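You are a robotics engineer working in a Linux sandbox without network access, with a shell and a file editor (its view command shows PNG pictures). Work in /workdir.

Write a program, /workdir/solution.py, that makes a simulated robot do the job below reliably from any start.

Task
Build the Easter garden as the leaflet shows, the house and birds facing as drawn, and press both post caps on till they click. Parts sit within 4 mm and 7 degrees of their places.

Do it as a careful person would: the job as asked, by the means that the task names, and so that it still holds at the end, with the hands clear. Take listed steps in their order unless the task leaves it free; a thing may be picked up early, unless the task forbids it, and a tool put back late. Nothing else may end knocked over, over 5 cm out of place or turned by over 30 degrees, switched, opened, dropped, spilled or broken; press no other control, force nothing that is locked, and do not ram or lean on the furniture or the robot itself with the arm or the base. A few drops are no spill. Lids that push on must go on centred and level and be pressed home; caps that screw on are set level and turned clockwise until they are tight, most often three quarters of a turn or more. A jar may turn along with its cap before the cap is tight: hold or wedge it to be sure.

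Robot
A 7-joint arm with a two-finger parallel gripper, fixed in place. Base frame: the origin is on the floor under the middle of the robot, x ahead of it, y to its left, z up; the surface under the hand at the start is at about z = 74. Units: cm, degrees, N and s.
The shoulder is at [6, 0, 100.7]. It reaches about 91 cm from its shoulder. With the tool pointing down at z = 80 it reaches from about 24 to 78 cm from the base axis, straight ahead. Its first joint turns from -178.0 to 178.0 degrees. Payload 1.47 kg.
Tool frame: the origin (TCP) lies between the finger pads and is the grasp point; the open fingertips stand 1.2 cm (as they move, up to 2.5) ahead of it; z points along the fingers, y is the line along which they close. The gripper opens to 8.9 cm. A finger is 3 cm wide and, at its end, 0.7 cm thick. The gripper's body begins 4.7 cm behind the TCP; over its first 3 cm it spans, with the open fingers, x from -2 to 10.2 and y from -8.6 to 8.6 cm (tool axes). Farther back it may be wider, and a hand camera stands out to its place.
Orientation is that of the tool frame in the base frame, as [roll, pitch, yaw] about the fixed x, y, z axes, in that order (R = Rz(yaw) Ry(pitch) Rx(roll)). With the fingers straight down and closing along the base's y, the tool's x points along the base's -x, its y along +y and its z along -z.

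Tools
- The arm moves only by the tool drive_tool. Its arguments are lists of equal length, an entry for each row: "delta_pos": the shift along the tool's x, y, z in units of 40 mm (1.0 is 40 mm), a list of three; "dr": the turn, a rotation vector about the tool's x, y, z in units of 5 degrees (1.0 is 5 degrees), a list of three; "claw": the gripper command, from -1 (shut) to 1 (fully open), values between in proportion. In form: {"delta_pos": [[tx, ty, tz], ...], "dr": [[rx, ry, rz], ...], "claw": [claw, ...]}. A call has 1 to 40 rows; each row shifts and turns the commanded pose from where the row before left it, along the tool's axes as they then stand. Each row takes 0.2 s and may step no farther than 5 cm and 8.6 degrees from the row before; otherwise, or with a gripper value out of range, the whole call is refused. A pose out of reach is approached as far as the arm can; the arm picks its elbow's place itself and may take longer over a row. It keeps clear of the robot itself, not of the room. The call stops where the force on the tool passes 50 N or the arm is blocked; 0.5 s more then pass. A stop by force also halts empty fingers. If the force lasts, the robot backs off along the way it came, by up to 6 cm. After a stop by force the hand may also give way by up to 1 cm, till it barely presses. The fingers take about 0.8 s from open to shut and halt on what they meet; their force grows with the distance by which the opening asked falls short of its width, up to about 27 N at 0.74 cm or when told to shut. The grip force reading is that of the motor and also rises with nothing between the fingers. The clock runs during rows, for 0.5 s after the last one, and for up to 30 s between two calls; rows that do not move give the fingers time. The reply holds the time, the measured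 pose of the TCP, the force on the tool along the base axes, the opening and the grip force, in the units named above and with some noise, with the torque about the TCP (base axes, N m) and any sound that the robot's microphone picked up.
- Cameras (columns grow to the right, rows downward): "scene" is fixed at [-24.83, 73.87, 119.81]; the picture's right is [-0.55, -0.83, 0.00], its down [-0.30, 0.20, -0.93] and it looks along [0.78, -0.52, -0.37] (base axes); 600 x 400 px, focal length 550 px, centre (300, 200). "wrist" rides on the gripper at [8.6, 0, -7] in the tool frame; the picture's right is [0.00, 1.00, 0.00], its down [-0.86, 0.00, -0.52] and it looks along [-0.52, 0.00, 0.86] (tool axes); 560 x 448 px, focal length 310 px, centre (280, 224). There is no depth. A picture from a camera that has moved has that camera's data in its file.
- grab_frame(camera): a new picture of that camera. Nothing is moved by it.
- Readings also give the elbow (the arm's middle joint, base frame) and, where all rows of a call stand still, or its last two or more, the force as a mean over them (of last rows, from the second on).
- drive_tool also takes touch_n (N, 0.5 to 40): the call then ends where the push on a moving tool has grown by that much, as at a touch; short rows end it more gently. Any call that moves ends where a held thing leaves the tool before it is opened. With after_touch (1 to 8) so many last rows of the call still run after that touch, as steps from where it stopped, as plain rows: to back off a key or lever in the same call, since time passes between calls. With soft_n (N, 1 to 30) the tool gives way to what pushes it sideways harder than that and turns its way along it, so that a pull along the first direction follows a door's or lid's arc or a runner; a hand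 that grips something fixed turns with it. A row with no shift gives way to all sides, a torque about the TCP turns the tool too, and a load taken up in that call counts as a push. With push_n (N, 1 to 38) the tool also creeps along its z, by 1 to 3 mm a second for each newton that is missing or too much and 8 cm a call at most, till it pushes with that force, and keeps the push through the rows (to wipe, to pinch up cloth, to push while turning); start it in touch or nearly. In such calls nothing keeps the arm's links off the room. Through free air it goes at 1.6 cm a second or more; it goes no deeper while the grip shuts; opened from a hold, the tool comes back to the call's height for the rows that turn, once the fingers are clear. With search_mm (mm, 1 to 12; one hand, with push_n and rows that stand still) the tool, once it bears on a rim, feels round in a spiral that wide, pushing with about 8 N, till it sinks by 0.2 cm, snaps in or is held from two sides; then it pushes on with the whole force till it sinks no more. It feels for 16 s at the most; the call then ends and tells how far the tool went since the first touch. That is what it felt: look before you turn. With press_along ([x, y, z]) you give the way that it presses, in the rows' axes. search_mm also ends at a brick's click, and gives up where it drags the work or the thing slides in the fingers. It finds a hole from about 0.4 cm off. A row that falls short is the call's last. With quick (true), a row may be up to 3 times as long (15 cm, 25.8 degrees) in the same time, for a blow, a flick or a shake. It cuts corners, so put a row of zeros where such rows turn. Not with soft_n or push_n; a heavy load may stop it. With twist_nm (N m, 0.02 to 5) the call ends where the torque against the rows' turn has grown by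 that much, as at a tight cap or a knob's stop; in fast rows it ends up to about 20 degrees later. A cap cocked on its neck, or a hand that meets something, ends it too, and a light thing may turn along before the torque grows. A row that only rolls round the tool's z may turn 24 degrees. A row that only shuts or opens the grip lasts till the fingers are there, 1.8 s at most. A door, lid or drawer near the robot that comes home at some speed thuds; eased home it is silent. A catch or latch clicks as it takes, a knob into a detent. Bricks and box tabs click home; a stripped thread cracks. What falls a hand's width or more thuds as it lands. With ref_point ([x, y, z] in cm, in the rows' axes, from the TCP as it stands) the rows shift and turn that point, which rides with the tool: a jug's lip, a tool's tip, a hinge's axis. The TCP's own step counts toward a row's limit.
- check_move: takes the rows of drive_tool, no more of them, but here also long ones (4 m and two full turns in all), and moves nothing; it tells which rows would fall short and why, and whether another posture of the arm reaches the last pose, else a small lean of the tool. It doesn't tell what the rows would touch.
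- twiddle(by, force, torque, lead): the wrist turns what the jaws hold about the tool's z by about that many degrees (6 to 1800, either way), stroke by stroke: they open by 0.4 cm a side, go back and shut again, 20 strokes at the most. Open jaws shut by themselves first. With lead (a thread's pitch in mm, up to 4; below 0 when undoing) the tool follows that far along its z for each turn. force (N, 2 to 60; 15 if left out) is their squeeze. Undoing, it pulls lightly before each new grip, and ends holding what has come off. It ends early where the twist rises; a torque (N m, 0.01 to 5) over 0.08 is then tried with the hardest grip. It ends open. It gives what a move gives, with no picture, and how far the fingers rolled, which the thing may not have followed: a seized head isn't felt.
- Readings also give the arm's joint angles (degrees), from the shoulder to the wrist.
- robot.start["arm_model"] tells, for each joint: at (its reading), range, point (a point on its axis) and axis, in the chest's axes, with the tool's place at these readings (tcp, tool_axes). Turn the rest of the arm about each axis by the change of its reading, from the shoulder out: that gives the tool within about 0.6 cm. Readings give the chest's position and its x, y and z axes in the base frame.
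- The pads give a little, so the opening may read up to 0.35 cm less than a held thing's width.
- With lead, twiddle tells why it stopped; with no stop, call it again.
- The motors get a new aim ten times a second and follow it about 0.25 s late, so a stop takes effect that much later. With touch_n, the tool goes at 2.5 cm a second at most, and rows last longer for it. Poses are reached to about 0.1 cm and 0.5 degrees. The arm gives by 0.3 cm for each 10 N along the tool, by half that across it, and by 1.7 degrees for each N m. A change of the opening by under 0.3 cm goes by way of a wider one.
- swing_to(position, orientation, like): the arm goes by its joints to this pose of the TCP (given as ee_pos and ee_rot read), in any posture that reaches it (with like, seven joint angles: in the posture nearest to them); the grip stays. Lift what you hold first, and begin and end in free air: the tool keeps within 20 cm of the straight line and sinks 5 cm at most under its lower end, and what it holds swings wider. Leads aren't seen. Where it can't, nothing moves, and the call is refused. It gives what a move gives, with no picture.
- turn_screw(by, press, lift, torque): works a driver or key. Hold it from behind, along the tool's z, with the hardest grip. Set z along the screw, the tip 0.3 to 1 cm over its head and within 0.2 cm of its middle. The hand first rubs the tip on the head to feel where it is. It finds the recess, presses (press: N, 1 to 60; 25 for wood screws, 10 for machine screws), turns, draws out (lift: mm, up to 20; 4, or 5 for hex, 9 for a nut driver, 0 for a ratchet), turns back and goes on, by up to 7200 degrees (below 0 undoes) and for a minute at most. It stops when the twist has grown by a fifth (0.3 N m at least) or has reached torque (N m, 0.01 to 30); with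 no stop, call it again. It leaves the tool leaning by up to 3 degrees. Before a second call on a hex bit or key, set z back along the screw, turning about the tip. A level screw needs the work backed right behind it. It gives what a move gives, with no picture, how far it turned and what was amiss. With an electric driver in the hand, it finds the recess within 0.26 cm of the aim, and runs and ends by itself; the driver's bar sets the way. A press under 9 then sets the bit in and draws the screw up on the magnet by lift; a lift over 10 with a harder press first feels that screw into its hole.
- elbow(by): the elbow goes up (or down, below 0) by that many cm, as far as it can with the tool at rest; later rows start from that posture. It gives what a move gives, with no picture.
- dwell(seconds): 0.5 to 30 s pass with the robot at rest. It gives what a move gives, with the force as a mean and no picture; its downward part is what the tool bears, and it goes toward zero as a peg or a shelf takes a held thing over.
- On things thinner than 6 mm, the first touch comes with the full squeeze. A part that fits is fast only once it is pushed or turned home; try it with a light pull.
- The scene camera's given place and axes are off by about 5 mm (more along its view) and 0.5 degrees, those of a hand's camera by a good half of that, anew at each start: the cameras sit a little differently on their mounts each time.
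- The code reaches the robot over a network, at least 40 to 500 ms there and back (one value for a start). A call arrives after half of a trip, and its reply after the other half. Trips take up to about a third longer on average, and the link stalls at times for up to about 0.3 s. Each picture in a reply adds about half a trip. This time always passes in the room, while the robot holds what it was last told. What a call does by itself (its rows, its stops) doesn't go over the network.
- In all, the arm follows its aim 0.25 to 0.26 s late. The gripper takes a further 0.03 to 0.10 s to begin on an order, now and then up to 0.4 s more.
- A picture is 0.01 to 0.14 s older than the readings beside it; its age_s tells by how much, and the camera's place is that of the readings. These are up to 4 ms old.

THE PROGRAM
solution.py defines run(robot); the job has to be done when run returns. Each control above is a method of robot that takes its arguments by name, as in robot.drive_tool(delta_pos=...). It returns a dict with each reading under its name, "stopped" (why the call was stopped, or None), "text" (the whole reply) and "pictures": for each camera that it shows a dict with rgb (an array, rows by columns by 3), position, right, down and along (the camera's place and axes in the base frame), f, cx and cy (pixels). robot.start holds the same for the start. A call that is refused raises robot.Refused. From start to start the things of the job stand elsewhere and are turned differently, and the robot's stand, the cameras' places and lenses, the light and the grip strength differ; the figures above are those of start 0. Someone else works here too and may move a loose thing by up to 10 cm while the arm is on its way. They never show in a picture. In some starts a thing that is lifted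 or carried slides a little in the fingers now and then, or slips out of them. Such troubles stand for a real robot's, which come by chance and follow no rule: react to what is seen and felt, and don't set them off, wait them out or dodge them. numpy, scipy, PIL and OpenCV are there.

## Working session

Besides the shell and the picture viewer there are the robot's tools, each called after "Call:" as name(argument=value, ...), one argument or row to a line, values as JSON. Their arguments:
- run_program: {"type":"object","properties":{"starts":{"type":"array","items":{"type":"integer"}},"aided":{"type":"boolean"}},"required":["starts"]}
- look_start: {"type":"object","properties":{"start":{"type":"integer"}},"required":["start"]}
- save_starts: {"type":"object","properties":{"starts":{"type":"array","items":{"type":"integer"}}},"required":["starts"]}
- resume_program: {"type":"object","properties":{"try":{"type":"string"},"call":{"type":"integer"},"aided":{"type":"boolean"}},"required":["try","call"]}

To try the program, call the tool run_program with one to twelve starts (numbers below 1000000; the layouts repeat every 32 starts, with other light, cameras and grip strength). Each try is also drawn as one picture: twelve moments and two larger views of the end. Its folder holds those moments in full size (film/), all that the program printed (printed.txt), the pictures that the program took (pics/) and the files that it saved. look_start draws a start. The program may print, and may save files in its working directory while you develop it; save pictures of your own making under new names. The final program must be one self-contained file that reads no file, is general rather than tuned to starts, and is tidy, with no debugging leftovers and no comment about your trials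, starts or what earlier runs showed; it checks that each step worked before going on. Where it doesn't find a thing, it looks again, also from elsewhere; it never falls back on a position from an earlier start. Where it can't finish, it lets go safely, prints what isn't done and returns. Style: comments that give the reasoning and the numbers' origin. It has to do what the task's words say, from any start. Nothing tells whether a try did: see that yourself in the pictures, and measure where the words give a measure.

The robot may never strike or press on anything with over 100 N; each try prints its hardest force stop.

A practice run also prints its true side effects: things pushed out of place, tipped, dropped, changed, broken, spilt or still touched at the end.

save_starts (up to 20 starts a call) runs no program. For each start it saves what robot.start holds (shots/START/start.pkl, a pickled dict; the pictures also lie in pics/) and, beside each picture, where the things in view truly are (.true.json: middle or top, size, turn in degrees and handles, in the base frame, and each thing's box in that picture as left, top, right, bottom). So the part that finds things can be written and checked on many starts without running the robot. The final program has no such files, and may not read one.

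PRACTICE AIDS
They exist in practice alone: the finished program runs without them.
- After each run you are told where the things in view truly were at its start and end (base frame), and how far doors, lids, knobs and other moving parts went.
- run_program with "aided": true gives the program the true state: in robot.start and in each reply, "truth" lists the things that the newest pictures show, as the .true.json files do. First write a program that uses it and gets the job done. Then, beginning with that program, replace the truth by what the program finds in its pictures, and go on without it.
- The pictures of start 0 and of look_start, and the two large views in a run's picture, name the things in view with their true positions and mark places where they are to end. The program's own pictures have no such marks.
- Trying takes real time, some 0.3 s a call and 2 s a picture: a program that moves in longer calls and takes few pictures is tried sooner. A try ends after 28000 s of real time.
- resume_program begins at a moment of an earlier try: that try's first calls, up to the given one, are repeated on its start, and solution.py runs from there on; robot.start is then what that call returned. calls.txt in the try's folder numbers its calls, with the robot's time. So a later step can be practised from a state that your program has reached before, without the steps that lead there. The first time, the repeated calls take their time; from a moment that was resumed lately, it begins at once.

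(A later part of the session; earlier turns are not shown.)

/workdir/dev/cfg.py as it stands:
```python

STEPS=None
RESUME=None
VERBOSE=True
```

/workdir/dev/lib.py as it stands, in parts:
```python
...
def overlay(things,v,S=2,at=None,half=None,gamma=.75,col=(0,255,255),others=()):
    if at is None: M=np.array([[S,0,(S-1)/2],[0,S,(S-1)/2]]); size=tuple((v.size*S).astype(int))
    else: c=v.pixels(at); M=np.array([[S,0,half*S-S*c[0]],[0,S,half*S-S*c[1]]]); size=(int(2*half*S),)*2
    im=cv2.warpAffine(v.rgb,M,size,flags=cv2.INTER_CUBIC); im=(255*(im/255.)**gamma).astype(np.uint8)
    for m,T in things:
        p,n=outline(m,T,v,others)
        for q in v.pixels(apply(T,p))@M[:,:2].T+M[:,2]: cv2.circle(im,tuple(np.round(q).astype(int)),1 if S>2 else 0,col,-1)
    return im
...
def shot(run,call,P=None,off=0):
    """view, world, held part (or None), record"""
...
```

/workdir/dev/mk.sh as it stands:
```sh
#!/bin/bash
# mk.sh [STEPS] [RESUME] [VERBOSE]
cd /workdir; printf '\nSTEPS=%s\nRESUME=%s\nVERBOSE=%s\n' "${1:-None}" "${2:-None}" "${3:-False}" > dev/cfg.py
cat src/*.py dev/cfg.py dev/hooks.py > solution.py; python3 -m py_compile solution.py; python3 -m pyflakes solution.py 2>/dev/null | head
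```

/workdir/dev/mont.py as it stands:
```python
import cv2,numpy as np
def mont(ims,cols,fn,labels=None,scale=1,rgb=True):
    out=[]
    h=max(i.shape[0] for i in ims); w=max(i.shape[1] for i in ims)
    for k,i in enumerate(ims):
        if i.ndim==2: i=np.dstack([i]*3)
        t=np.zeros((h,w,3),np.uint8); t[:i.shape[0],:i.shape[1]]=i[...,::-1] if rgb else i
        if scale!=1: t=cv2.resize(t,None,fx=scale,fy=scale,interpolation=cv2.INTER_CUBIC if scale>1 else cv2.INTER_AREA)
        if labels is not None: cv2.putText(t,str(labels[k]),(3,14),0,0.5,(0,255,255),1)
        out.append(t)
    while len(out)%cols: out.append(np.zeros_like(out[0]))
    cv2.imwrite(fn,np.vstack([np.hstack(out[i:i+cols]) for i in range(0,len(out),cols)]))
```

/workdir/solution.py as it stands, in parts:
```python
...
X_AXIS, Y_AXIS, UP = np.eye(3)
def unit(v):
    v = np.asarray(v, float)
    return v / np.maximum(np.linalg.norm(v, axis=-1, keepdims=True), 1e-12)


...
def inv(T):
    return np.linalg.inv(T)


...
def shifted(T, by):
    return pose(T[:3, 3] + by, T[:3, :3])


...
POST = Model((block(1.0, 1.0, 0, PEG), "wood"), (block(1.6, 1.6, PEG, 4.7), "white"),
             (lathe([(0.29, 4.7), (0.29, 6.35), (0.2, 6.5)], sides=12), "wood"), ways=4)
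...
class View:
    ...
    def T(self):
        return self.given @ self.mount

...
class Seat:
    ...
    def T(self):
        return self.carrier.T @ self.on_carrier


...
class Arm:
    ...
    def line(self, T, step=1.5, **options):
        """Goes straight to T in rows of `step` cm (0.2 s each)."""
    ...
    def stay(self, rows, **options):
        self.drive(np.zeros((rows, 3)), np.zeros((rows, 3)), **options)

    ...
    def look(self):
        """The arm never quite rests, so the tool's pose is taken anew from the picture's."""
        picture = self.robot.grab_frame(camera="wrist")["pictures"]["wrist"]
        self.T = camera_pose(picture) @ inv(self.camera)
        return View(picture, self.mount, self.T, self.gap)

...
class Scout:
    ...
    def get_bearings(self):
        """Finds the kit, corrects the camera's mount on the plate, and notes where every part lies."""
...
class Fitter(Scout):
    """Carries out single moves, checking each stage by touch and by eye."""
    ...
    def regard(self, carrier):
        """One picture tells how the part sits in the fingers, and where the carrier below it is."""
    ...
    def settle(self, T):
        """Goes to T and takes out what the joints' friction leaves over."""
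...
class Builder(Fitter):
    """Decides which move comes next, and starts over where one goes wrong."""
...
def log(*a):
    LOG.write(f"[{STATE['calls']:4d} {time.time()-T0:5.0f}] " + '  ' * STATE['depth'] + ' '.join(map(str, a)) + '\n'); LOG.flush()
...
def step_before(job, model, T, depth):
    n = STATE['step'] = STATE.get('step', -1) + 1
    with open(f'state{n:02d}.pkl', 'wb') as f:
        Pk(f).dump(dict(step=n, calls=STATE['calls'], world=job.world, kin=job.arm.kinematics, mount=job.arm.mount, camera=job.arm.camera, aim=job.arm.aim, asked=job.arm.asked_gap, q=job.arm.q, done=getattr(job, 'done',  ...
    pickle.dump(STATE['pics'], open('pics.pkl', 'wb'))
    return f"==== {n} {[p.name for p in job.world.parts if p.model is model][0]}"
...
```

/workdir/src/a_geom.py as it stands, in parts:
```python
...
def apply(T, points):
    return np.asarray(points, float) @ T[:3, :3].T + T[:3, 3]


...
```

View /workdir/v/a.png

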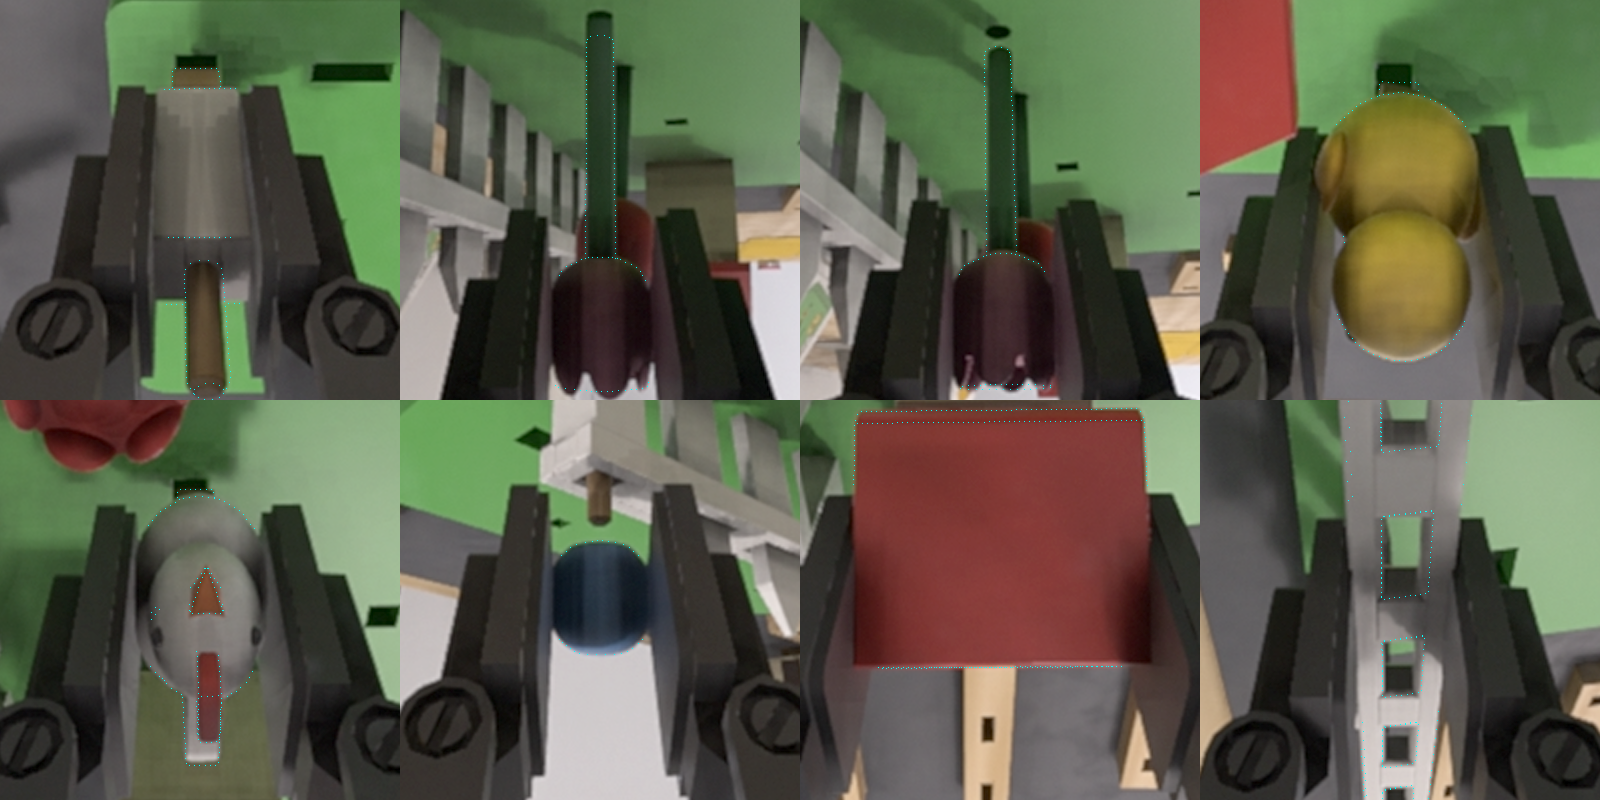

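```bash
cd /workdir; cat > dev/exp1.py <<'EOF'

def _insert(self, seat):
    arm = self.arm
    if seat.carrier is not self.world.plate: return _old(self, seat)
    def tool(h, d=(0,0,0)): return shifted(seat.T @ inv(self.held), h * UP + np.array(d))
    arm.line(tool(seat.depth + 0.5), step=0.5, touch_n=4)
    self.regard(seat.carrier)
    y = unit(arm.T[:3, 1] * [1, 1, 0]); x = np.cross(y, UP); x = x * np.sign(x @ arm.T[:3, 0])
    def st():
        f = (arm.T @ self.held)[:3, 3] - seat.T[:3, 3]
        return f"foot x {f@x:.2f} y {f@y:.2f} z {f[2]-seat.depth:.2f} F {arm.force@x:.1f} {arm.force@y:.1f} {arm.force[2]:.1f} gap {arm.gap} {'STOP' if arm.stopped else ''} " + ' '.join(l for l in arm.text.split('\n') if l.startswith(('heard', 'mean', 'torque')))
    for name, ax in (('y', y), ('x', x)):
        for d in (0.6, 0.4, 0.3, 0.2, 0.1, 0, -0.1, -0.2, -0.3, -0.4):
            arm.line(tool(seat.depth + 0.25, d * ax), step=0.3)
            arm.line(shifted(arm.aim, -0.7 * UP), step=0.04, touch_n=2)
            log('PECK', name, d, st())
            if d in (0.3, 0): arm.look()
            arm.line(shifted(arm.aim, 0.45 * UP), step=0.3)
    self.regard(seat.carrier)
    self.settle(tool(seat.depth + 0.2))
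    arm.line(shifted(arm.aim, -0.1 * UP))
    for k in range(22):
        arm.line(shifted(arm.aim, -0.08 * UP)); arm.stay(3)
        log('DOWN', k, st())
        if arm.force[2] > 14: break
    arm.look()
    return True
_old = Fitter.insert; Fitter.insert = _insert
EOF
dev/mk.sh "[0,15,17]" None False; cat dev/exp1.py >> solution.py
```

```text
(no output)
```

Call:
run_program(
  starts=[10],
)

```text
start 10: the program ran to its end; ended at 585 s after 457 calls; force stops 0; side effects: none; picture: runs/012_start10/film.png
truly, at the start (base frame, cm): fence picket middle [52.0, 18.5, 78.6], turned -90.0 degrees; fence picket middle [52.0, 13.5, 78.6], turned -90.0 degrees; fence picket middle [52.0, 8.5, 78.6], turned -90.0 degrees; fence picket middle [45.0, 18.5, 78.6], turned -90.0 degrees; fence picket middle [45.0, 13.5, 78.6], turned -90.0 degrees; fence picket middle [45.0, 8.5, 78.6], turned -90.0 degrees; fence post middle [37.5, 16.0, 78.0], turned -90.0 degrees; fence post middle [37.5, 9.5, 78.0], turned -90.0 degrees; fence rail middle [31.0, -12.0, 75.8], turned -90.0 degrees; hen house middle [30.5, -44.0, 78.0], turned 169.0 degrees; hen house roof middle [40.5, -48.3, 76.0], turned -180.0 degrees; wooden tulip middle [48.9, -51.1, 75.0], turned 36.0 degrees; wooden tulip middle [49.7, -41.1, 75.3], turned -19.0 degrees; wooden tulip middle [38.7, -38.7, 75.3], turned 100.0 degrees; wooden hen middle [25.6, -16.7, 77.7], turned 0.0 degrees; peg chick middle [30.0, -50.2, 77.3], turned 20.0 degrees
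truly, at the end (base frame, cm): fence picket middle [52.0, 18.5, 78.6], turned -90.0 degrees; fence picket middle [52.0, 13.5, 78.6], turned -90.0 degrees; fence picket middle [52.0, 8.5, 78.6], turned -90.0 degrees; fence picket middle [45.0, 18.5, 78.6], turned -90.0 degrees; fence picket middle [45.0, 13.5, 78.6], turned -90.0 degrees; fence picket middle [45.0, 8.5, 78.6], turned -90.0 degrees; fence post middle [37.5, 16.0, 78.0], turned -90.0 degrees; fence post middle [51.6, 0.0, 78.7], turned -90.0 degrees; fence rail middle [31.0, -12.0, 75.8], turned -90.0 degrees; hen house middle [30.5, -44.0, 78.0], turned 169.0 degrees; hen house roof middle [40.5, -48.3, 76.0], turned -180.0 degrees; wooden hen middle [25.6, -16.7, 77.7], turned 0.0 degrees; peg chick middle [30.0, -50.2, 77.3], turned 20.0 degrees; peg chick middle [41.0, -7.2, 78.2], turned -88.0 degrees; garden egg middle [62.8, -37.4, 76.2], turned -118.0 degrees; post cap middle [20.6, 14.8, 75.0], turned 48.0 degrees
The chick: no way there.
```

```bash
cd /workdir; grep -v "^\[.*\] *\. " runs/012_start10/log.txt | cut -c1-170 | sed 's/torque/tq/' | head -170
```

```text
[  22    22]   identify -> roof True [36.26  9.5   1.4 ] tilt 0 yaw -90 sup 0.86 paint 2.6 area 221.5 merit 1136.2
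[  22    23]   identify -> house True [31.98 -0.48  3.36] tilt 0 yaw -101 sup 0.91 paint 2.6 area 187.0 merit 992.3
[  22    24]   identify -> hen True [ 4.71 -5.4   3.07] tilt 0 yaw 90 sup 0.81 paint 1.9 area 81.3 merit 348.5
[  22    26]   identify -> chick True [31.97 33.37  2.13] tilt 0 yaw 127 sup 0.87 paint 2.8 area 33.9 merit 182.3
[  22    27]   identify -> chick True [38.16 -1.1   2.67] tilt 0 yaw -17 sup 0.75 paint 1.8 area 32.3 merit 132.5
[  22    28]   identify -> egg True [25.48 31.85  1.56] tilt 0 yaw 53 sup 0.81 paint 1.0 area 32.4 merit 111.7
[  22    30]   identify -> cap True [-0.55 -8.95  0.36] tilt 92 yaw -165 sup 0.86 paint 1.7 area 34.1 merit 145.7
[  22    31]   identify -> cap True [-26.69 -10.29   0.4 ] tilt 96 yaw -34 sup 0.83 paint 2.0 area 19.7 merit 87.9
[  22    33]   identify -> red tulip True [39.2  17.92  0.38] tilt 90 yaw -54 sup 0.77 paint 1.8 area 62.5 merit 254.9
[  22    34]   identify -> pink tulip True [29.14 18.66  0.73] tilt 83 yaw -114 sup 0.88 paint 2.7 area 67.5 merit 361.8
[  22    36]   identify -> purple tulip True [26.69  7.71  0.74] tilt 83 yaw 13 sup 0.82 paint 2.3 area 85.2 merit 406.6
[  22    36] get_bearings -> kit [ 30.96 -11.99  74.62] mount [-0.34 -0.05  0.45] leaflet [-6.64 30.79 -0.6 ] tilt 0 yaw -5
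[  22    36] do_step ==== 0 post
[  22    37]   plan -> to plate [-11.98  20.6    0.92] tilt 0 yaw 0 cost 0.1 w 1.6 open 2.4 lean 0/0 cam [-0.  1. -0.] [-0.  1. -0.] tcp [0.   0.   4.31]
[  26    45]       track -> holders True [0.1 0. ] 0.04
[  26    45]     last_look -> [ 0.07  0.   -0.02] sup 0.89 paint 2.1 area 5.8 merit 27.4
[  30    48]   pick -> gap 1.57 of 1.6 off [ 0.01  0.   -0.02]
[  34    54]     track -> plate True [0.06 0.03] -0.05
[  34    54]   regard -> True kept [-0.05 -0.03  0.  ] [ 0.2 -0.9 -0.7] sup 0.73 paint -0.0 area 6.5 merit 14.1 | slid [-0.05 -0.01  0.01] [ 0.1 -0.9 -2.6] sup 0.71 paint
[  37    57]   regard -> True kept [ 0.01 -0.    0.02] [-0.1  0.2 -0.2] sup 0.72 paint -0.2 area 6.5 merit 13.0 | slid [-0.02 -0.    0.08] [-0.   0.7 -0.1] sup 0.70 paint
[  39    60]   PECK y 0.6 foot x -0.01 y 0.62 z -0.05 F 0.3 -0.4 0.1 gap 1.57 STOP tq: [0.02, -0.05, 0.01]
[  42    63]   PECK y 0.4 foot x -0.00 y 0.37 z -0.07 F 0.4 -2.0 0.7 gap 1.57 STOP tq: [0.0, -0.02, 0.0]
[  45    67]   PECK y 0.3 foot x -0.00 y 0.23 z -0.04 F 0.5 -0.2 -0.3 gap 1.57 STOP tq: [-0.04, -0.04, -0.02]
[  49    71]   PECK y 0.2 foot x 0.00 y 0.26 z -0.06 F -0.1 0.6 1.4 gap 1.57 STOP tq: [0.01, 0.0, 0.0]
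[  52    73]   PECK y 0.1 foot x 0.01 y 0.10 z -0.10 F -0.4 -0.1 0.7 gap 1.57 STOP tq: [-0.02, 0.01, -0.01]
[  55    76]   PECK y 0 foot x 0.03 y -0.02 z -0.11 F -0.4 0.2 -0.2 gap 1.57 STOP tq: [-0.01, 0.01, 0.01]
[  59    81]   PECK y -0.1 foot x 0.00 y 0.00 z -0.13 F -0.7 -0.7 0.6 gap 1.57 STOP tq: [0.01, 0.02, 0.02]
[  62    84]   PECK y -0.2 foot x 0.00 y -0.30 z -0.04 F 0.2 -0.1 0.3 gap 1.57 STOP tq: [0.02, -0.01, 0.02]
[  65    87]   PECK y -0.3 foot x -0.05 y -0.24 z -0.04 F -0.7 0.5 0.2 gap 1.57 STOP tq: [0.01, 0.01, 0.02]
[  68    90]   PECK y -0.4 foot x 0.06 y -0.49 z -0.06 F -0.1 0.1 -0.1 gap 1.57 STOP tq: [0.0, 0.0, 0.01]
[  71    94]   PECK x 0.6 foot x 0.54 y 0.03 z -0.06 F -0.2 -0.4 0.3 gap 1.57 STOP tq: [0.0, -0.01, 0.01]
[  74    97]   PECK x 0.4 foot x 0.44 y 0.02 z -0.05 F 0.6 -0.2 0.4 gap 1.57 STOP tq: [-0.01, 0.0, -0.02]
[  77    99]   PECK x 0.3 foot x 0.28 y -0.03 z -0.05 F 0.3 -0.4 -0.1 gap 1.57 STOP tq: [0.0, 0.01, 0.05]
[  81   103]   PECK x 0.2 foot x 0.17 y -0.03 z -0.05 F 0.3 0.1 0.5 gap 1.57 STOP tq: [-0.02, 0.0, -0.03]
[  84   106]   PECK x 0.1 foot x 0.11 y 0.05 z -0.07 F 0.4 -0.0 -0.4 gap 1.57 STOP tq: [-0.02, 0.0, 0.01]
[  87   113]   PECK x 0 foot x -0.07 y 0.02 z -0.32 F 0.0 1.1 -1.0 gap 1.57 STOP tq: [-0.02, -0.01, 0.01]
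[  91   118]   PECK x -0.1 foot x -0.05 y -0.02 z -0.15 F -0.5 0.3 0.7 gap 1.57 STOP tq: [0.02, 0.0, 0.0]
[  94   122]   PECK x -0.2 foot x -0.10 y 0.02 z -0.18 F 0.1 -0.2 -0.1 gap 1.57 STOP tq: [0.01, -0.02, 0.04]
[  97   125]   PECK x -0.3 foot x -0.34 y -0.06 z -0.05 F -0.6 -0.5 0.2 gap 1.57 STOP tq: [0.03, -0.01, -0.01]
[ 100   128]   PECK x -0.4 foot x -0.39 y -0.01 z -0.04 F 0.8 -0.5 0.6 gap 1.57 STOP tq: [-0.01, -0.03, -0.01]
[ 102   130]   regard -> True kept [-0.    0.01  0.01] [-0.2  0.1 -0. ] sup 0.71 paint -0.3 area 6.5 merit 11.7 | slid [-0.04  0.03  0.05] [-0.5  0.4 -2. ] sup 0.73 paint
[ 106   133]   DOWN 0 foot x 0.05 y 0.05 z 0.03 F 0.1 -0.0 -0.2 gap 1.57  mean force: [0.41, -0.14, -0.2] tq: [0.03, 0.01, -0.04]
[ 108   134]   DOWN 1 foot x 0.05 y 0.05 z -0.06 F 0.3 -0.1 -1.0 gap 1.57  mean force: [0.19, 0.15, -0.14] tq: [0.01, -0.01, 0.03]
[ 110   136]   DOWN 2 foot x 0.06 y 0.07 z -0.13 F -0.5 0.0 0.0 gap 1.57  mean force: [-0.18, 0.04, -0.15] tq: [0.01, -0.03, 0.02]
[ 112   138]   DOWN 3 foot x -0.02 y -0.00 z -0.24 F -0.1 -1.1 -1.1 gap 1.57  mean force: [-0.15, -0.44, 0.02] tq: [-0.03, 0.0, 0.0]
[ 114   140]   DOWN 4 foot x -0.03 y -0.02 z -0.33 F 0.4 0.9 0.2 gap 1.57  mean force: [0.2, 0.2, -0.03] tq: [-0.01, -0.01, 0.0]
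[ 116   142]   DOWN 5 foot x -0.03 y 0.02 z -0.42 F -0.2 -0.2 -0.1 gap 1.57  mean force: [0.25, -0.16, -0.22] tq: [-0.01, 0.01, 0.03]
[ 118   143]   DOWN 6 foot x -0.02 y 0.02 z -0.42 F -0.2 -0.2 -0.4 gap 1.57  mean force: [0.0, -0.11, -0.08] tq: [0.03, 0.0, -0.05]
[ 120   145]   DOWN 7 foot x -0.02 y 0.04 z -0.54 F -0.0 -0.6 0.4 gap 1.57  mean force: [0.24, 0.15, -0.16] tq: [0.03, -0.02, -0.01]
[ 122   147]   DOWN 8 foot x -0.04 y 0.02 z -0.62 F -0.1 -0.5 0.6 gap 1.57  mean force: [-0.07, 0.11, -0.05] tq: [0.0, -0.03, 0.02]
[ 124   149]   DOWN 9 foot x -0.04 y 0.04 z -0.75 F -0.3 0.1 -0.6 gap 1.57  mean force: [0.1, 0.44, -0.18] tq: [0.01, 0.03, 0.02]
[ 126   151]   DOWN 10 foot x -0.05 y 0.04 z -0.75 F 0.8 0.3 -0.5 gap 1.57  mean force: [0.12, 0.35, -0.01] tq: [-0.01, 0.01, 0.0]
[ 128   153]   DOWN 11 foot x -0.03 y 0.04 z -0.87 F -1.7 -2.6 -0.2 gap 1.57  mean force: [-0.82, 2.63, 0.67] tq: [0.05, 0.0, 0.04]
[ 130   155]   DOWN 12 foot x -0.02 y 0.04 z -0.94 F 0.2 -0.3 0.1 gap 1.57  mean force: [0.06, 0.86, 0.5] tq: [0.0, -0.04, -0.02]
[ 132   158]   DOWN 13 foot x -0.02 y 0.04 z -1.08 F -0.2 -0.5 0.2 gap 1.57  mean force: [0.23, 0.34, 0.11] tq: [0.01, -0.01, -0.01]
[ 134   160]   DOWN 14 foot x -0.03 y 0.05 z -1.16 F 0.6 0.4 -0.3 gap 1.57  mean force: [0.24, 0.29, 0.22] tq: [0.06, -0.01, 0.0]
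[ 136   163]   DOWN 15 foot x -0.03 y 0.05 z -1.16 F -0.3 -0.4 -0.2 gap 1.57  mean force: [0.12, 0.46, 0.17] tq: [0.02, 0.01, 0.05]
[ 138   165]   DOWN 16 foot x -0.03 y 0.05 z -1.17 F 0.6 -0.2 1.7 gap 1.57  mean force: [-0.46, 0.02, 2.66] tq: [-0.02, 0.05, -0.01]
[ 140   167]   DOWN 17 foot x -0.03 y 0.05 z -1.17 F -0.9 0.6 3.7 gap 1.57  mean force: [-1.72, 0.27, 4.67] tq: [-0.01, 0.1, 0.02]
[ 142   170]   DOWN 18 foot x -0.02 y 0.05 z -1.17 F -2.2 -0.8 5.7 gap 1.57  mean force: [-2.63, 0.06, 6.58] tq: [0.0, 0.14, 0.02]
[ 144   172]   DOWN 19 foot x -0.01 y 0.05 z -1.17 F -4.0 -0.9 8.9 gap 1.57  mean force: [-3.65, 0.27, 8.7] tq: [-0.07, 0.22, -0.01]
[ 146   175]   DOWN 20 foot x -0.00 y 0.05 z -1.18 F -2.7 -0.2 8.4 gap 1.57  mean force: [-3.42, 0.14, 8.75] tq: [-0.05, 0.21, 0.05]
[ 148   178]   DOWN 21 foot x 0.00 y 0.05 z -1.18 F -3.8 0.3 11.4 gap 1.57  mean force: [-4.8, 0.49, 11.02] tq: [-0.05, 0.25, 0.01]
[ 154   183]   standing -> 0.01 n1 sup 0.94 paint 1.5 area 5.6 merit 24.2 [ 0.01 -0.02  0.01] turn 1.1
[ 154   183] do_step ==== 15 purple tulip
[ 161   191]   identify -> purple tulip True [26.7   7.6   0.71] tilt 83 yaw 13 sup 0.91 paint 2.5 area 24.2 merit 127.0
[ 161   193]   plan -> to plate [11.43 16.2   0.82] tilt 0 yaw -180 cost 4.1 w 2.15 open 3.0 lean 50/33 cam [ 0.1 -0.6  0.8] [ 0.4  0.7 -0.5] tcp [-0.94 -1.52  7.12]
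[ 164   197]     last_look -> [-0.   -0.01 -0.01] sup 0.88 paint 2.7 area 8.2 merit 43.2
[ 168   201]   pick -> gap 2.11 of 2.15 off [0.  0.  0.1]
[ 172   207]   regard -> True kept [ 0.03 -0.06 -0.01] [ 0.6  0.3 -0.1] sup 0.68 paint -1.4 area 7.9 merit 5.3 | slid [ 0.01 -0.06  0.02] [0.7 1.1 0.3] sup 0.72 paint -1.
[ 175   210]   regard -> True kept [ 0. -0.  0.] [ 0.   0.1 -0. ] sup 0.73 paint -1.4 area 7.9 merit 5.9 | slid [-0.01  0.    0.03] [0.2 0.7 0.6] sup 0.76 paint -1.4 area
[ 177   214]   PECK y 0.6 foot x 0.01 y 0.57 z 0.02 F -0.2 0.2 -0.2 gap 2.11 STOP tq: [-0.02, 0.0, -0.01]
[ 180   218]   PECK y 0.4 foot x 0.03 y 0.42 z 0.01 F -0.3 -0.4 0.2 gap 2.11 STOP tq: [0.02, -0.04, 0.02]
[ 183   221]   PECK y 0.3 foot x -0.03 y 0.34 z 0.02 F -1.0 0.4 0.6 gap 2.11 STOP tq: [-0.04, 0.02, 0.04]
[ 187   226]   PECK y 0.2 foot x 0.10 y 0.19 z 0.00 F -0.3 0.8 0.4 gap 2.11 STOP tq: [-0.03, 0.01, 0.0]
[ 190   228]   PECK y 0.1 foot x -0.11 y 0.10 z 0.00 F -0.3 0.1 -0.4 gap 2.11 STOP tq: [0.0, 0.03, 0.02]
[ 193   232]   PECK y 0 foot x 0.19 y -0.04 z 0.03 F -1.5 0.1 -0.2 gap 2.11 STOP tq: [0.0, 0.02, 0.0]
[ 197   236]   PECK y -0.1 foot x -0.05 y -0.19 z 0.00 F -0.4 0.6 0.4 gap 2.11 STOP tq: [-0.01, 0.03, -0.03]
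[ 200   240]   PECK y -0.2 foot x 0.04 y -0.08 z 0.00 F 0.2 -0.8 0.0 gap 2.11 STOP tq: [-0.02, -0.01, 0.0]
[ 203   243]   PECK y -0.3 foot x -0.09 y -0.27 z 0.00 F 0.3 0.4 1.0 gap 2.11 STOP tq: [-0.02, -0.02, 0.0]
[ 206   247]   PECK y -0.4 foot x -0.01 y -0.48 z 0.02 F 0.4 -0.3 0.1 gap 2.11 STOP tq: [-0.01, 0.03, -0.01]
[ 209   251]   PECK x 0.6 foot x 0.65 y -0.02 z 0.02 F 0.4 0.1 -0.3 gap 2.11 STOP tq: [0.03, 0.0, 0.0]
[ 212   255]   PECK x 0.4 foot x 0.46 y 0.09 z 0.03 F -0.3 0.2 0.6 gap 2.11 STOP tq: [-0.04, 0.04, -0.03]
[ 215   259]   PECK x 0.3 foot x 0.27 y -0.02 z 0.02 F -0.4 -0.0 -0.3 gap 2.11 STOP tq: [0.03, 0.02, 0.02]
[ 219   263]   PECK x 0.2 foot x 0.17 y -0.02 z 0.01 F -0.3 -0.4 0.9 gap 2.11 STOP tq: [0.05, 0.04, -0.02]
[ 222   266]   PECK x 0.1 foot x 0.09 y -0.05 z 0.01 F 0.4 -0.0 0.6 gap 2.11 STOP tq: [-0.01, 0.03, 0.0]
[ 225   269]   PECK x 0 foot x 0.00 y 0.04 z 0.00 F -0.2 -0.3 0.4 gap 2.11 STOP tq: [0.05, -0.01, 0.0]
[ 229   273]   PECK x -0.1 foot x -0.01 y -0.03 z 0.00 F 0.5 0.6 -0.5 gap 2.11 STOP tq: [0.01, -0.01, 0.01]
[ 232   277]   PECK x -0.2 foot x -0.22 y 0.09 z 0.01 F -0.1 -0.1 0.0 gap 2.11 STOP tq: [0.02, 0.04, 0.0]
[ 235   280]   PECK x -0.3 foot x -0.34 y -0.08 z 0.02 F -0.6 -0.4 0.0 gap 2.11 STOP tq: [0.0, 0.02, 0.02]
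[ 238   283]   PECK x -0.4 foot x -0.29 y 0.12 z 0.00 F 0.2 0.5 0.9 gap 2.11 STOP tq: [0.01, 0.03, 0.01]
[ 240   285]   regard -> True kept [ 0.02  0.   -0.01] [0.  0.3 0. ] sup 0.71 paint -1.4 area 7.9 merit 6.1 | slid [ 0.02  0.   -0.  ] [0.1 0.8 0.4] sup 0.75 paint -1.4 a
[ 244   289]   DOWN 0 foot x -0.13 y -0.11 z -0.08 F -0.6 -0.4 0.6 gap 2.11  mean force: [-0.06, 0.01, 0.02] tq: [-0.01, -0.01, 0.0]
[ 246   291]   DOWN 1 foot x -0.13 y -0.11 z -0.08 F 0.7 0.0 0.4 gap 2.11  mean force: [-0.18, -0.26, 0.27] tq: [-0.01, -0.04, -0.03]
[ 248   293]   DOWN 2 foot x -0.11 y -0.09 z -0.17 F -0.6 0.6 -0.1 gap 2.11  mean force: [-0.46, -0.7, 0.18] tq: [-0.04, 0.04, 0.03]
[ 250   295]   DOWN 3 foot x -0.12 y -0.09 z -0.17 F -0.6 0.9 0.1 gap 2.11  mean force: [-0.32, -0.7, -0.31] tq: [-0.08, 0.07, 0.02]
[ 252   297]   DOWN 4 foot x -0.11 y -0.09 z -0.28 F 0.0 0.0 -0.4 gap 2.11  mean force: [-0.3, -0.32, -0.2] tq: [0.0, 0.0, 0.02]
[ 254   299]   DOWN 5 foot x -0.12 y -0.07 z -0.36 F -1.0 0.6 -0.1 gap 2.11  mean force: [-0.1, -0.06, -0.13] tq: [0.0, -0.03, -0.01]
[ 256   301]   DOWN 6 foot x -0.10 y -0.07 z -0.47 F -0.7 0.6 0.2 gap 2.11  mean force: [-0.12, -0.35, -0.02] tq: [0.02, -0.03, -0.01]
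[ 258   303]   DOWN 7 foot x -0.10 y -0.09 z -0.56 F 0.2 -0.4 -0.1 gap 2.11  mean force: [-0.19, -0.02, -0.07] tq: [-0.03, 0.01, 0.0]
[ 260   305]   DOWN 8 foot x -0.10 y -0.09 z -0.56 F -0.0 -0.6 -0.6 gap 2.11  mean force: [-0.15, 0.0, 0.21] tq: [0.02, 0.04, -0.01]
[ 262   306]   DOWN 9 foot x -0.09 y -0.09 z -0.71 F 0.1 0.4 0.2 gap 2.11  mean force: [-0.12, -0.01, -0.08] tq: [-0.03, -0.02, 0.02]
[ 264   308]   DOWN 10 foot x -0.07 y -0.09 z -0.81 F 0.1 -0.5 0.5 gap 2.11  mean force: [0.23, 0.03, -0.09] tq: [0.01, -0.01, 0.0]
[ 266   309]   DOWN 11 foot x -0.10 y -0.08 z -0.91 F -0.0 -0.2 -0.1 gap 2.11  mean force: [0.02, 0.06, -0.05] tq: [0.0, 0.02, -0.02]
[ 268   310]   DOWN 12 foot x -0.10 y -0.08 z -1.04 F -0.7 0.6 -0.6 gap 2.11  mean force: [0.32, -0.31, -0.24] tq: [0.0, -0.01, 0.0]
[ 270   311]   DOWN 13 foot x -0.10 y -0.07 z -1.09 F 0.7 0.8 0.3 gap 2.11  mean force: [0.21, 0.03, -0.07] tq: [-0.03, -0.03, -0.01]
[ 272   312]   DOWN 14 foot x -0.10 y -0.07 z -1.10 F -0.1 -0.5 -0.2 gap 2.11  mean force: [0.17, 0.31, -0.14] tq: [0.0, 0.03, 0.02]
[ 274   314]   DOWN 15 foot x -0.12 y -0.05 z -1.19 F -0.8 0.7 1.7 gap 2.11  mean force: [0.12, 0.14, 0.75] tq: [0.02, 0.0, -0.05]
[ 276   316]   DOWN 16 foot x -0.10 y -0.07 z -1.19 F -0.1 -0.6 3.6 gap 2.11  mean force: [-0.32, 0.32, 2.68] tq: [0.02, 0.05, -0.04]
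[ 278   318]   DOWN 17 foot x -0.10 y -0.06 z -1.19 F 0.2 0.9 4.3 gap 2.11  mean force: [-0.2, -0.38, 4.19] tq: [-0.04, 0.03, 0.02]
[ 280   320]   DOWN 18 foot x -0.06 y -0.05 z -1.19 F -1.0 -0.2 6.8 gap 2.11  mean force: [-0.83, 0.19, 6.23] tq: [0.04, 0.13, 0.01]
[ 282   322]   DOWN 19 foot x -0.07 y -0.08 z -1.21 F -0.8 0.7 6.7 gap 2.11  mean force: [-0.69, 0.26, 6.31] tq: [0.08, 0.15, -0.01]
[ 284   325]   DOWN 20 foot x -0.06 y -0.09 z -1.22 F 0.4 0.8 8.4 gap 2.11  mean force: [-0.15, 0.12, 7.83] tq: [0.14, 0.16, 0.0]
[ 286   327]   DOWN 21 foot x -0.00 y -0.10 z -1.23 F 0.2 0.1 9.8 gap 2.11  mean force: [-0.87, -0.1, 9.78] tq: [0.08, 0.22, 0.0]
[ 292   332]   standing -> -0.09 n1 sup 0.87 paint 1.2 area 7.7 merit 29.8 [-0.13  0.07 -0.09] turn 2.2
[ 292   332] do_step ==== 17 chick
[ 299   340]   identify -> chick True [32.04 33.18  2.11] tilt 0 yaw 126 sup 0.82 paint 2.7 area 28.1 merit 144.4
[ 299   341]   plan -> to plate [-4.77 10.18  0.94] tilt 0 yaw -90 cost 0.9 w 2.9 open 3.8 lean 10/10 cam [ 0.6 -0.8 -0.2] [ 0.   1.  -0.2] tcp [ 0.17 -0.    3.92]
[ 304   345]     last_look -> [ 0.01 -0.01 -0.01] sup 0.83 paint 2.7 area 9.4 merit 48.9
[ 308   350]   pick -> gap 2.77 of 2.9 off [0.12 0.   0.05]
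[ 308   350]   recover holding
[ 311   355]     regard -> True kept [ 0.09 -0.04 -0.08] [ 0.5  1.7 -0.4] sup 0.75 paint 1.6 area 10.7 merit 41.4 | slid [ 0.19 -0.06 -0.12] [-0.1  3.2 -3.3] sup 0.80 pai
[ 314   358]     insert -> True
[ 325   369]   identify -> chick True [18.95 -2.1   2.73] tilt 0 yaw -135 sup 0.84 paint 2.7 area 29.2 merit 151.3
[ 325   370]   plan -> to plate [-4.77 10.18  0.94] tilt 0 yaw -90 cost 0.3 w 2.9 open 3.8 lean 0/0 cam [0.8 0.6 0. ] [ 0.1  1.  -0. ] tcp [-0.    0.    3.86]
[ 329   374]     last_look -> [ 0.01 -0.   -0.  ] sup 0.85 paint 2.6 area 9.0 merit 47.0
[ 333   377]   pick -> gap 2.73 of 2.9 off [-0.   -0.    0.05]
[ 337   380]   regard -> True kept [-0.01 -0.03  0.02] [-0.1 -0.6 -0.1] sup 0.89 paint 0.4 area 10.5 merit 32.4 | slid [ 0.11 -0.03  0.06] [-0.   2.8 -0.6] sup 0.80 paint
[ 340   384]   regard -> True kept [-0.   -0.01  0.01] [ 0.2 -0.1 -0. ] sup 0.86 paint 0.2 area 10.5 merit 29.2 | slid [ 0.05 -0.09  0.02] [ 2.1  1.  15.9] sup 0.86 paint
[ 342   386]   PECK y 0.6 foot x 0.07 y 0.64 z 0.01 F -0.3 -0.2 0.4 gap 2.73 STOP tq: [0.01, 0.01, -0.01]
[ 345   389]   PECK y 0.4 foot x -0.00 y 0.41 z -0.01 F 0.2 -0.6 -0.5 gap 2.73 STOP tq: [-0.04, 0.02, 0.03]
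[ 348   391]   PECK y 0.3 foot x -0.05 y 0.30 z 0.01 F -0.3 -1.2 0.6 gap 2.73 STOP tq: [0.05, 0.0, -0.01]
[ 352   395]   PECK y 0.2 foot x 0.07 y 0.13 z 0.01 F 0.3 0.6 -0.2 gap 2.73 STOP tq: [0.01, -0.04, -0.01]
[ 355   397]   PECK y 0.1 foot x -0.14 y 0.19 z -0.00 F -0.1 -0.1 0.2 gap 2.73 STOP tq: [-0.03, -0.01, -0.05]
[ 358   400]   PECK y 0 foot x 0.07 y -0.08 z -0.10 F 0.1 0.9 -0.1 gap 2.73 STOP tq: [0.03, 0.02, 0.03]
[ 362   404]   PECK y -0.1 foot x -0.00 y -0.06 z -0.16 F 0.2 0.8 -0.9 gap 2.73 STOP tq: [0.01, 0.02, -0.01]
[ 365   407]   PECK y -0.2 foot x 0.02 y -0.15 z -0.01 F 0.1 0.5 -0.1 gap 2.73 STOP tq: [0.0, 0.02, -0.03]
[ 368   410]   PECK y -0.3 foot x 0.00 y -0.35 z -0.01 F -0.6 -0.3 -0.3 gap 2.73 STOP tq: [0.01, 0.0, -0.03]
[ 371   413]   PECK y -0.4 foot x -0.03 y -0.38 z -0.01 F 0.2 -0.0 0.7 gap 2.73 STOP tq: [0.01, 0.01, 0.01]
[ 374   416]   PECK x 0.6 foot x 0.60 y 0.00 z -0.00 F -0.3 -1.1 0.2 gap 2.73 STOP tq: [-0.01, 0.01, 0.01]
[ 377   419]   PECK x 0.4 foot x 0.43 y -0.01 z -0.00 F -0.2 0.8 -0.1 gap 2.73 STOP tq: [-0.01, 0.0, -0.01]
[ 380   421]   PECK x 0.3 foot x 0.31 y -0.00 z 0.01 F -0.0 0.4 0.4 gap 2.73 STOP tq: [0.0, 0.02, -0.04]
[ 384   425]   PECK x 0.2 foot x 0.22 y -0.01 z -0.00 F -0.4 0.1 0.2 gap 2.73 STOP tq: [0.03, 0.02, 0.01]
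[ 387   428]   PECK x 0.1 foot x 0.04 y -0.03 z -0.12 F -1.1 -0.1 0.6 gap 2.73 STOP tq: [-0.01, 0.01, -0.03]
[ 390   431]   PECK x 0 foot x -0.03 y 0.01 z -0.06 F -0.5 -0.1 0.2 gap 2.73 STOP tq: [0.01, 0.01, -0.01]
[ 394   434]   PECK x -0.1 foot x -0.03 y 0.01 z -0.10 F 0.4 0.0 1.1 gap 2.73 STOP tq: [-0.02, -0.03, -0.02]
[ 397   437]   PECK x -0.2 foot x -0.25 y 0.02 z 0.01 F 0.5 0.4 -0.3 gap 2.73 STOP tq: [0.0, 0.01, 0.0]
[ 400   440]   PECK x -0.3 foot x -0.31 y 0.03 z 0.02 F 0.1 0.6 -0.1 gap 2.73 STOP tq: [0.01, -0.01, 0.01]
[ 403   442]   PECK x -0.4 foot x -0.38 y -0.09 z -0.00 F 0.2 -0.2 -0.9 gap 2.73 STOP tq: [0.02, -0.06, 0.04]
[ 405   444]   regard -> True kept [-0.01 -0.02  0.01] [ 0.3 -0.2 -0.1] sup 0.81 paint 0.1 area 10.5 merit 26.4 | slid [ 0.03 -0.08 -0.01] [ 1.7  0.2 14.9] sup 0.82 paint
[ 409   446]   DOWN 0 foot x -0.01 y -0.02 z -0.06 F -0.3 -0.1 0.1 gap 2.73  mean force: [0.13, -0.02, -0.29] tq: [0.04, 0.02, -0.03]
[ 411   448]   DOWN 1 foot x -0.01 y -0.03 z -0.06 F -0.5 -0.0 -0.5 gap 2.73  mean force: [-0.18, -0.05, -0.17] tq: [0.05, -0.01, -0.02]
[ 413   449]   DOWN 2 foot x 0.04 y 0.01 z -0.11 F -0.4 -1.6 1.5 gap 2.73  mean force: [-0.04, 2.05, 1.37] tq: [0.09, 0.0, -0.01]
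[ 415   451]   DOWN 3 foot x 0.05 y 0.01 z -0.11 F -0.4 -0.7 2.2 gap 2.73  mean force: [-0.36, 1.38, 2.53] tq: [0.0, 0.01, -0.03]
[ 417   454]   DOWN 4 foot x 0.04 y -0.01 z -0.13 F 0.7 -1.1 2.4 gap 2.73  mean force: [-0.14, 1.21, 2.34] tq: [0.03, -0.01, 0.01]
[ 419   456]   DOWN 5 foot x 0.04 y -0.01 z -0.33 F 0.7 -1.0 -0.3 gap 2.73  mean force: [-0.59, 1.07, 3.57] tq: [0.01, -0.01, -0.05]
[ 421   459]   DOWN 6 foot x 0.02 y -0.02 z -0.47 F -1.0 -3.4 -0.5 gap 2.73  mean force: [-0.19, 2.54, 0.14] tq: [0.11, -0.02, -0.03]
[ 423   461]   DOWN 7 foot x 0.00 y -0.01 z -0.46 F 1.6 -2.9 -0.4 gap 2.73  mean force: [1.32, 3.13, 0.06] tq: [0.12, -0.06, 0.0]
[ 425   464]   DOWN 8 foot x 0.03 y 0.01 z -0.57 F -0.1 -3.1 0.2 gap 2.73  mean force: [-0.25, 2.61, 0.42] tq: [0.11, 0.04, -0.01]
[ 427   466]   DOWN 9 foot x 0.03 y -0.00 z -0.63 F 0.8 -3.5 0.9 gap 2.73  mean force: [1.07, 3.58, 1.15] tq: [0.15, 0.01, -0.01]
[ 429   469]   DOWN 10 foot x 0.01 y 0.03 z -0.71 F 0.1 -0.3 -0.1 gap 2.73  mean force: [0.39, 0.97, 0.05] tq: [0.07, -0.03, -0.02]
[ 431   471]   DOWN 11 foot x 0.03 y 0.01 z -0.80 F 1.1 -2.1 0.3 gap 2.73  mean force: [2.21, 1.66, 0.94] tq: [0.04, -0.06, -0.01]
[ 433   474]   DOWN 12 foot x 0.02 y 0.01 z -0.84 F 2.0 -2.3 1.4 gap 2.73  mean force: [2.12, 1.65, 1.12] tq: [0.07, -0.05, 0.02]
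[ 435   476]   DOWN 13 foot x 0.00 y 0.03 z -1.04 F 1.4 -0.6 0.0 gap 2.73  mean force: [0.97, 0.09, 0.2] tq: [-0.02, -0.01, 0.01]
[ 437   478]   DOWN 14 foot x 0.00 y 0.03 z -1.13 F 0.4 -0.1 1.1 gap 2.73  mean force: [0.63, 0.47, 0.16] tq: [-0.02, -0.04, 0.04]
[ 439   481]   DOWN 15 foot x 0.00 y 0.03 z -1.13 F -0.1 0.0 0.1 gap 2.73  mean force: [0.21, -0.04, 0.64] tq: [0.0, -0.02, 0.04]
[ 441   483]   DOWN 16 foot x 0.00 y 0.03 z -1.13 F 0.4 0.0 2.5 gap 2.73  mean force: [-0.59, 0.37, 2.84] tq: [0.04, 0.04, 0.01]
[ 443   485]   DOWN 17 foot x 0.01 y 0.01 z -1.14 F -0.3 2.2 5.0 gap 2.73  mean force: [-0.82, -1.6, 4.49] tq: [-0.03, 0.03, 0.03]
[ 445   487]   DOWN 18 foot x 0.01 y 0.01 z -1.14 F -2.4 0.9 7.2 gap 2.73  mean force: [-2.35, -1.32, 7.22] tq: [-0.02, 0.02, -0.02]
[ 447   489]   DOWN 19 foot x 0.02 y 0.01 z -1.14 F -3.3 2.1 10.1 gap 2.73  mean force: [-3.2, -1.37, 9.63] tq: [-0.01, 0.06, -0.02]
```

```bash
cd /workdir/dev; cat > t15.py <<'EOF'
from lib import *
ims=[]
for a in sys.argv[1:]:
    run,c=map(int,a.split(':')); v,W,part,p=shot(run,c)
    T=p['T']@p['held']; ims.append(overlay([(part.model,T)],v,3,apply(T,part.model.middle),66,gamma=.6))
mont(ims,4,'../v/a.png',sys.argv[1:])
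EOF
python3 t15.py 11:778 11:804 11:807 12:340 11:883 11:886 11:924 11:956
```

```text
(no output)
```

View /workdir/v/a.png

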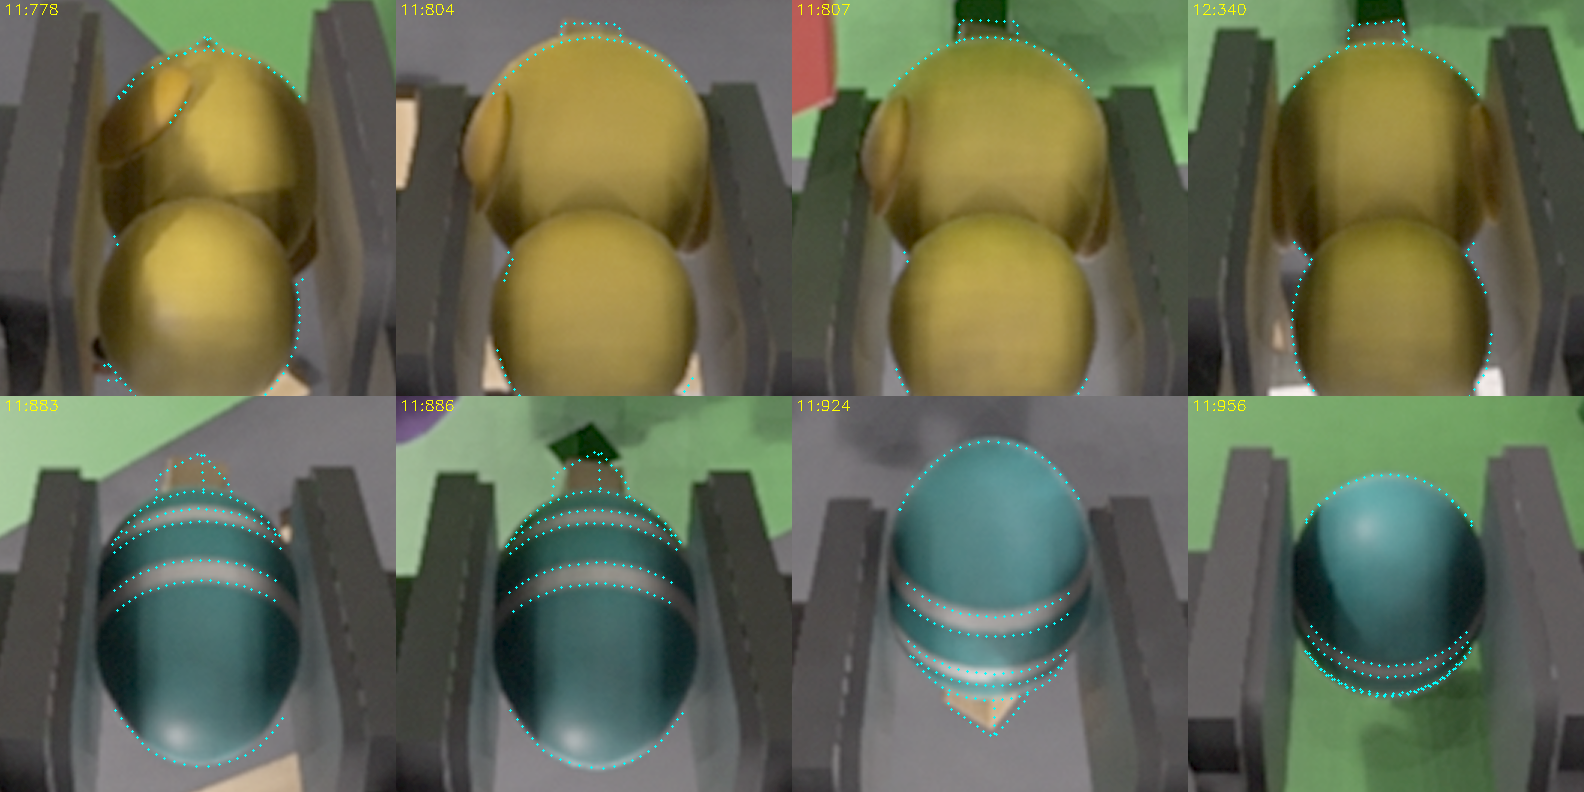

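```bash
cd /workdir
cat > dev/exp2.py <<'EOF'

def _build(self):
    self.get_bearings(); step_before(self, POST, None, None)
Builder.build = _build
EOF
dev/mk.sh None None False; cat dev/exp2.py >> solution.py
```

```text
(no output)
```

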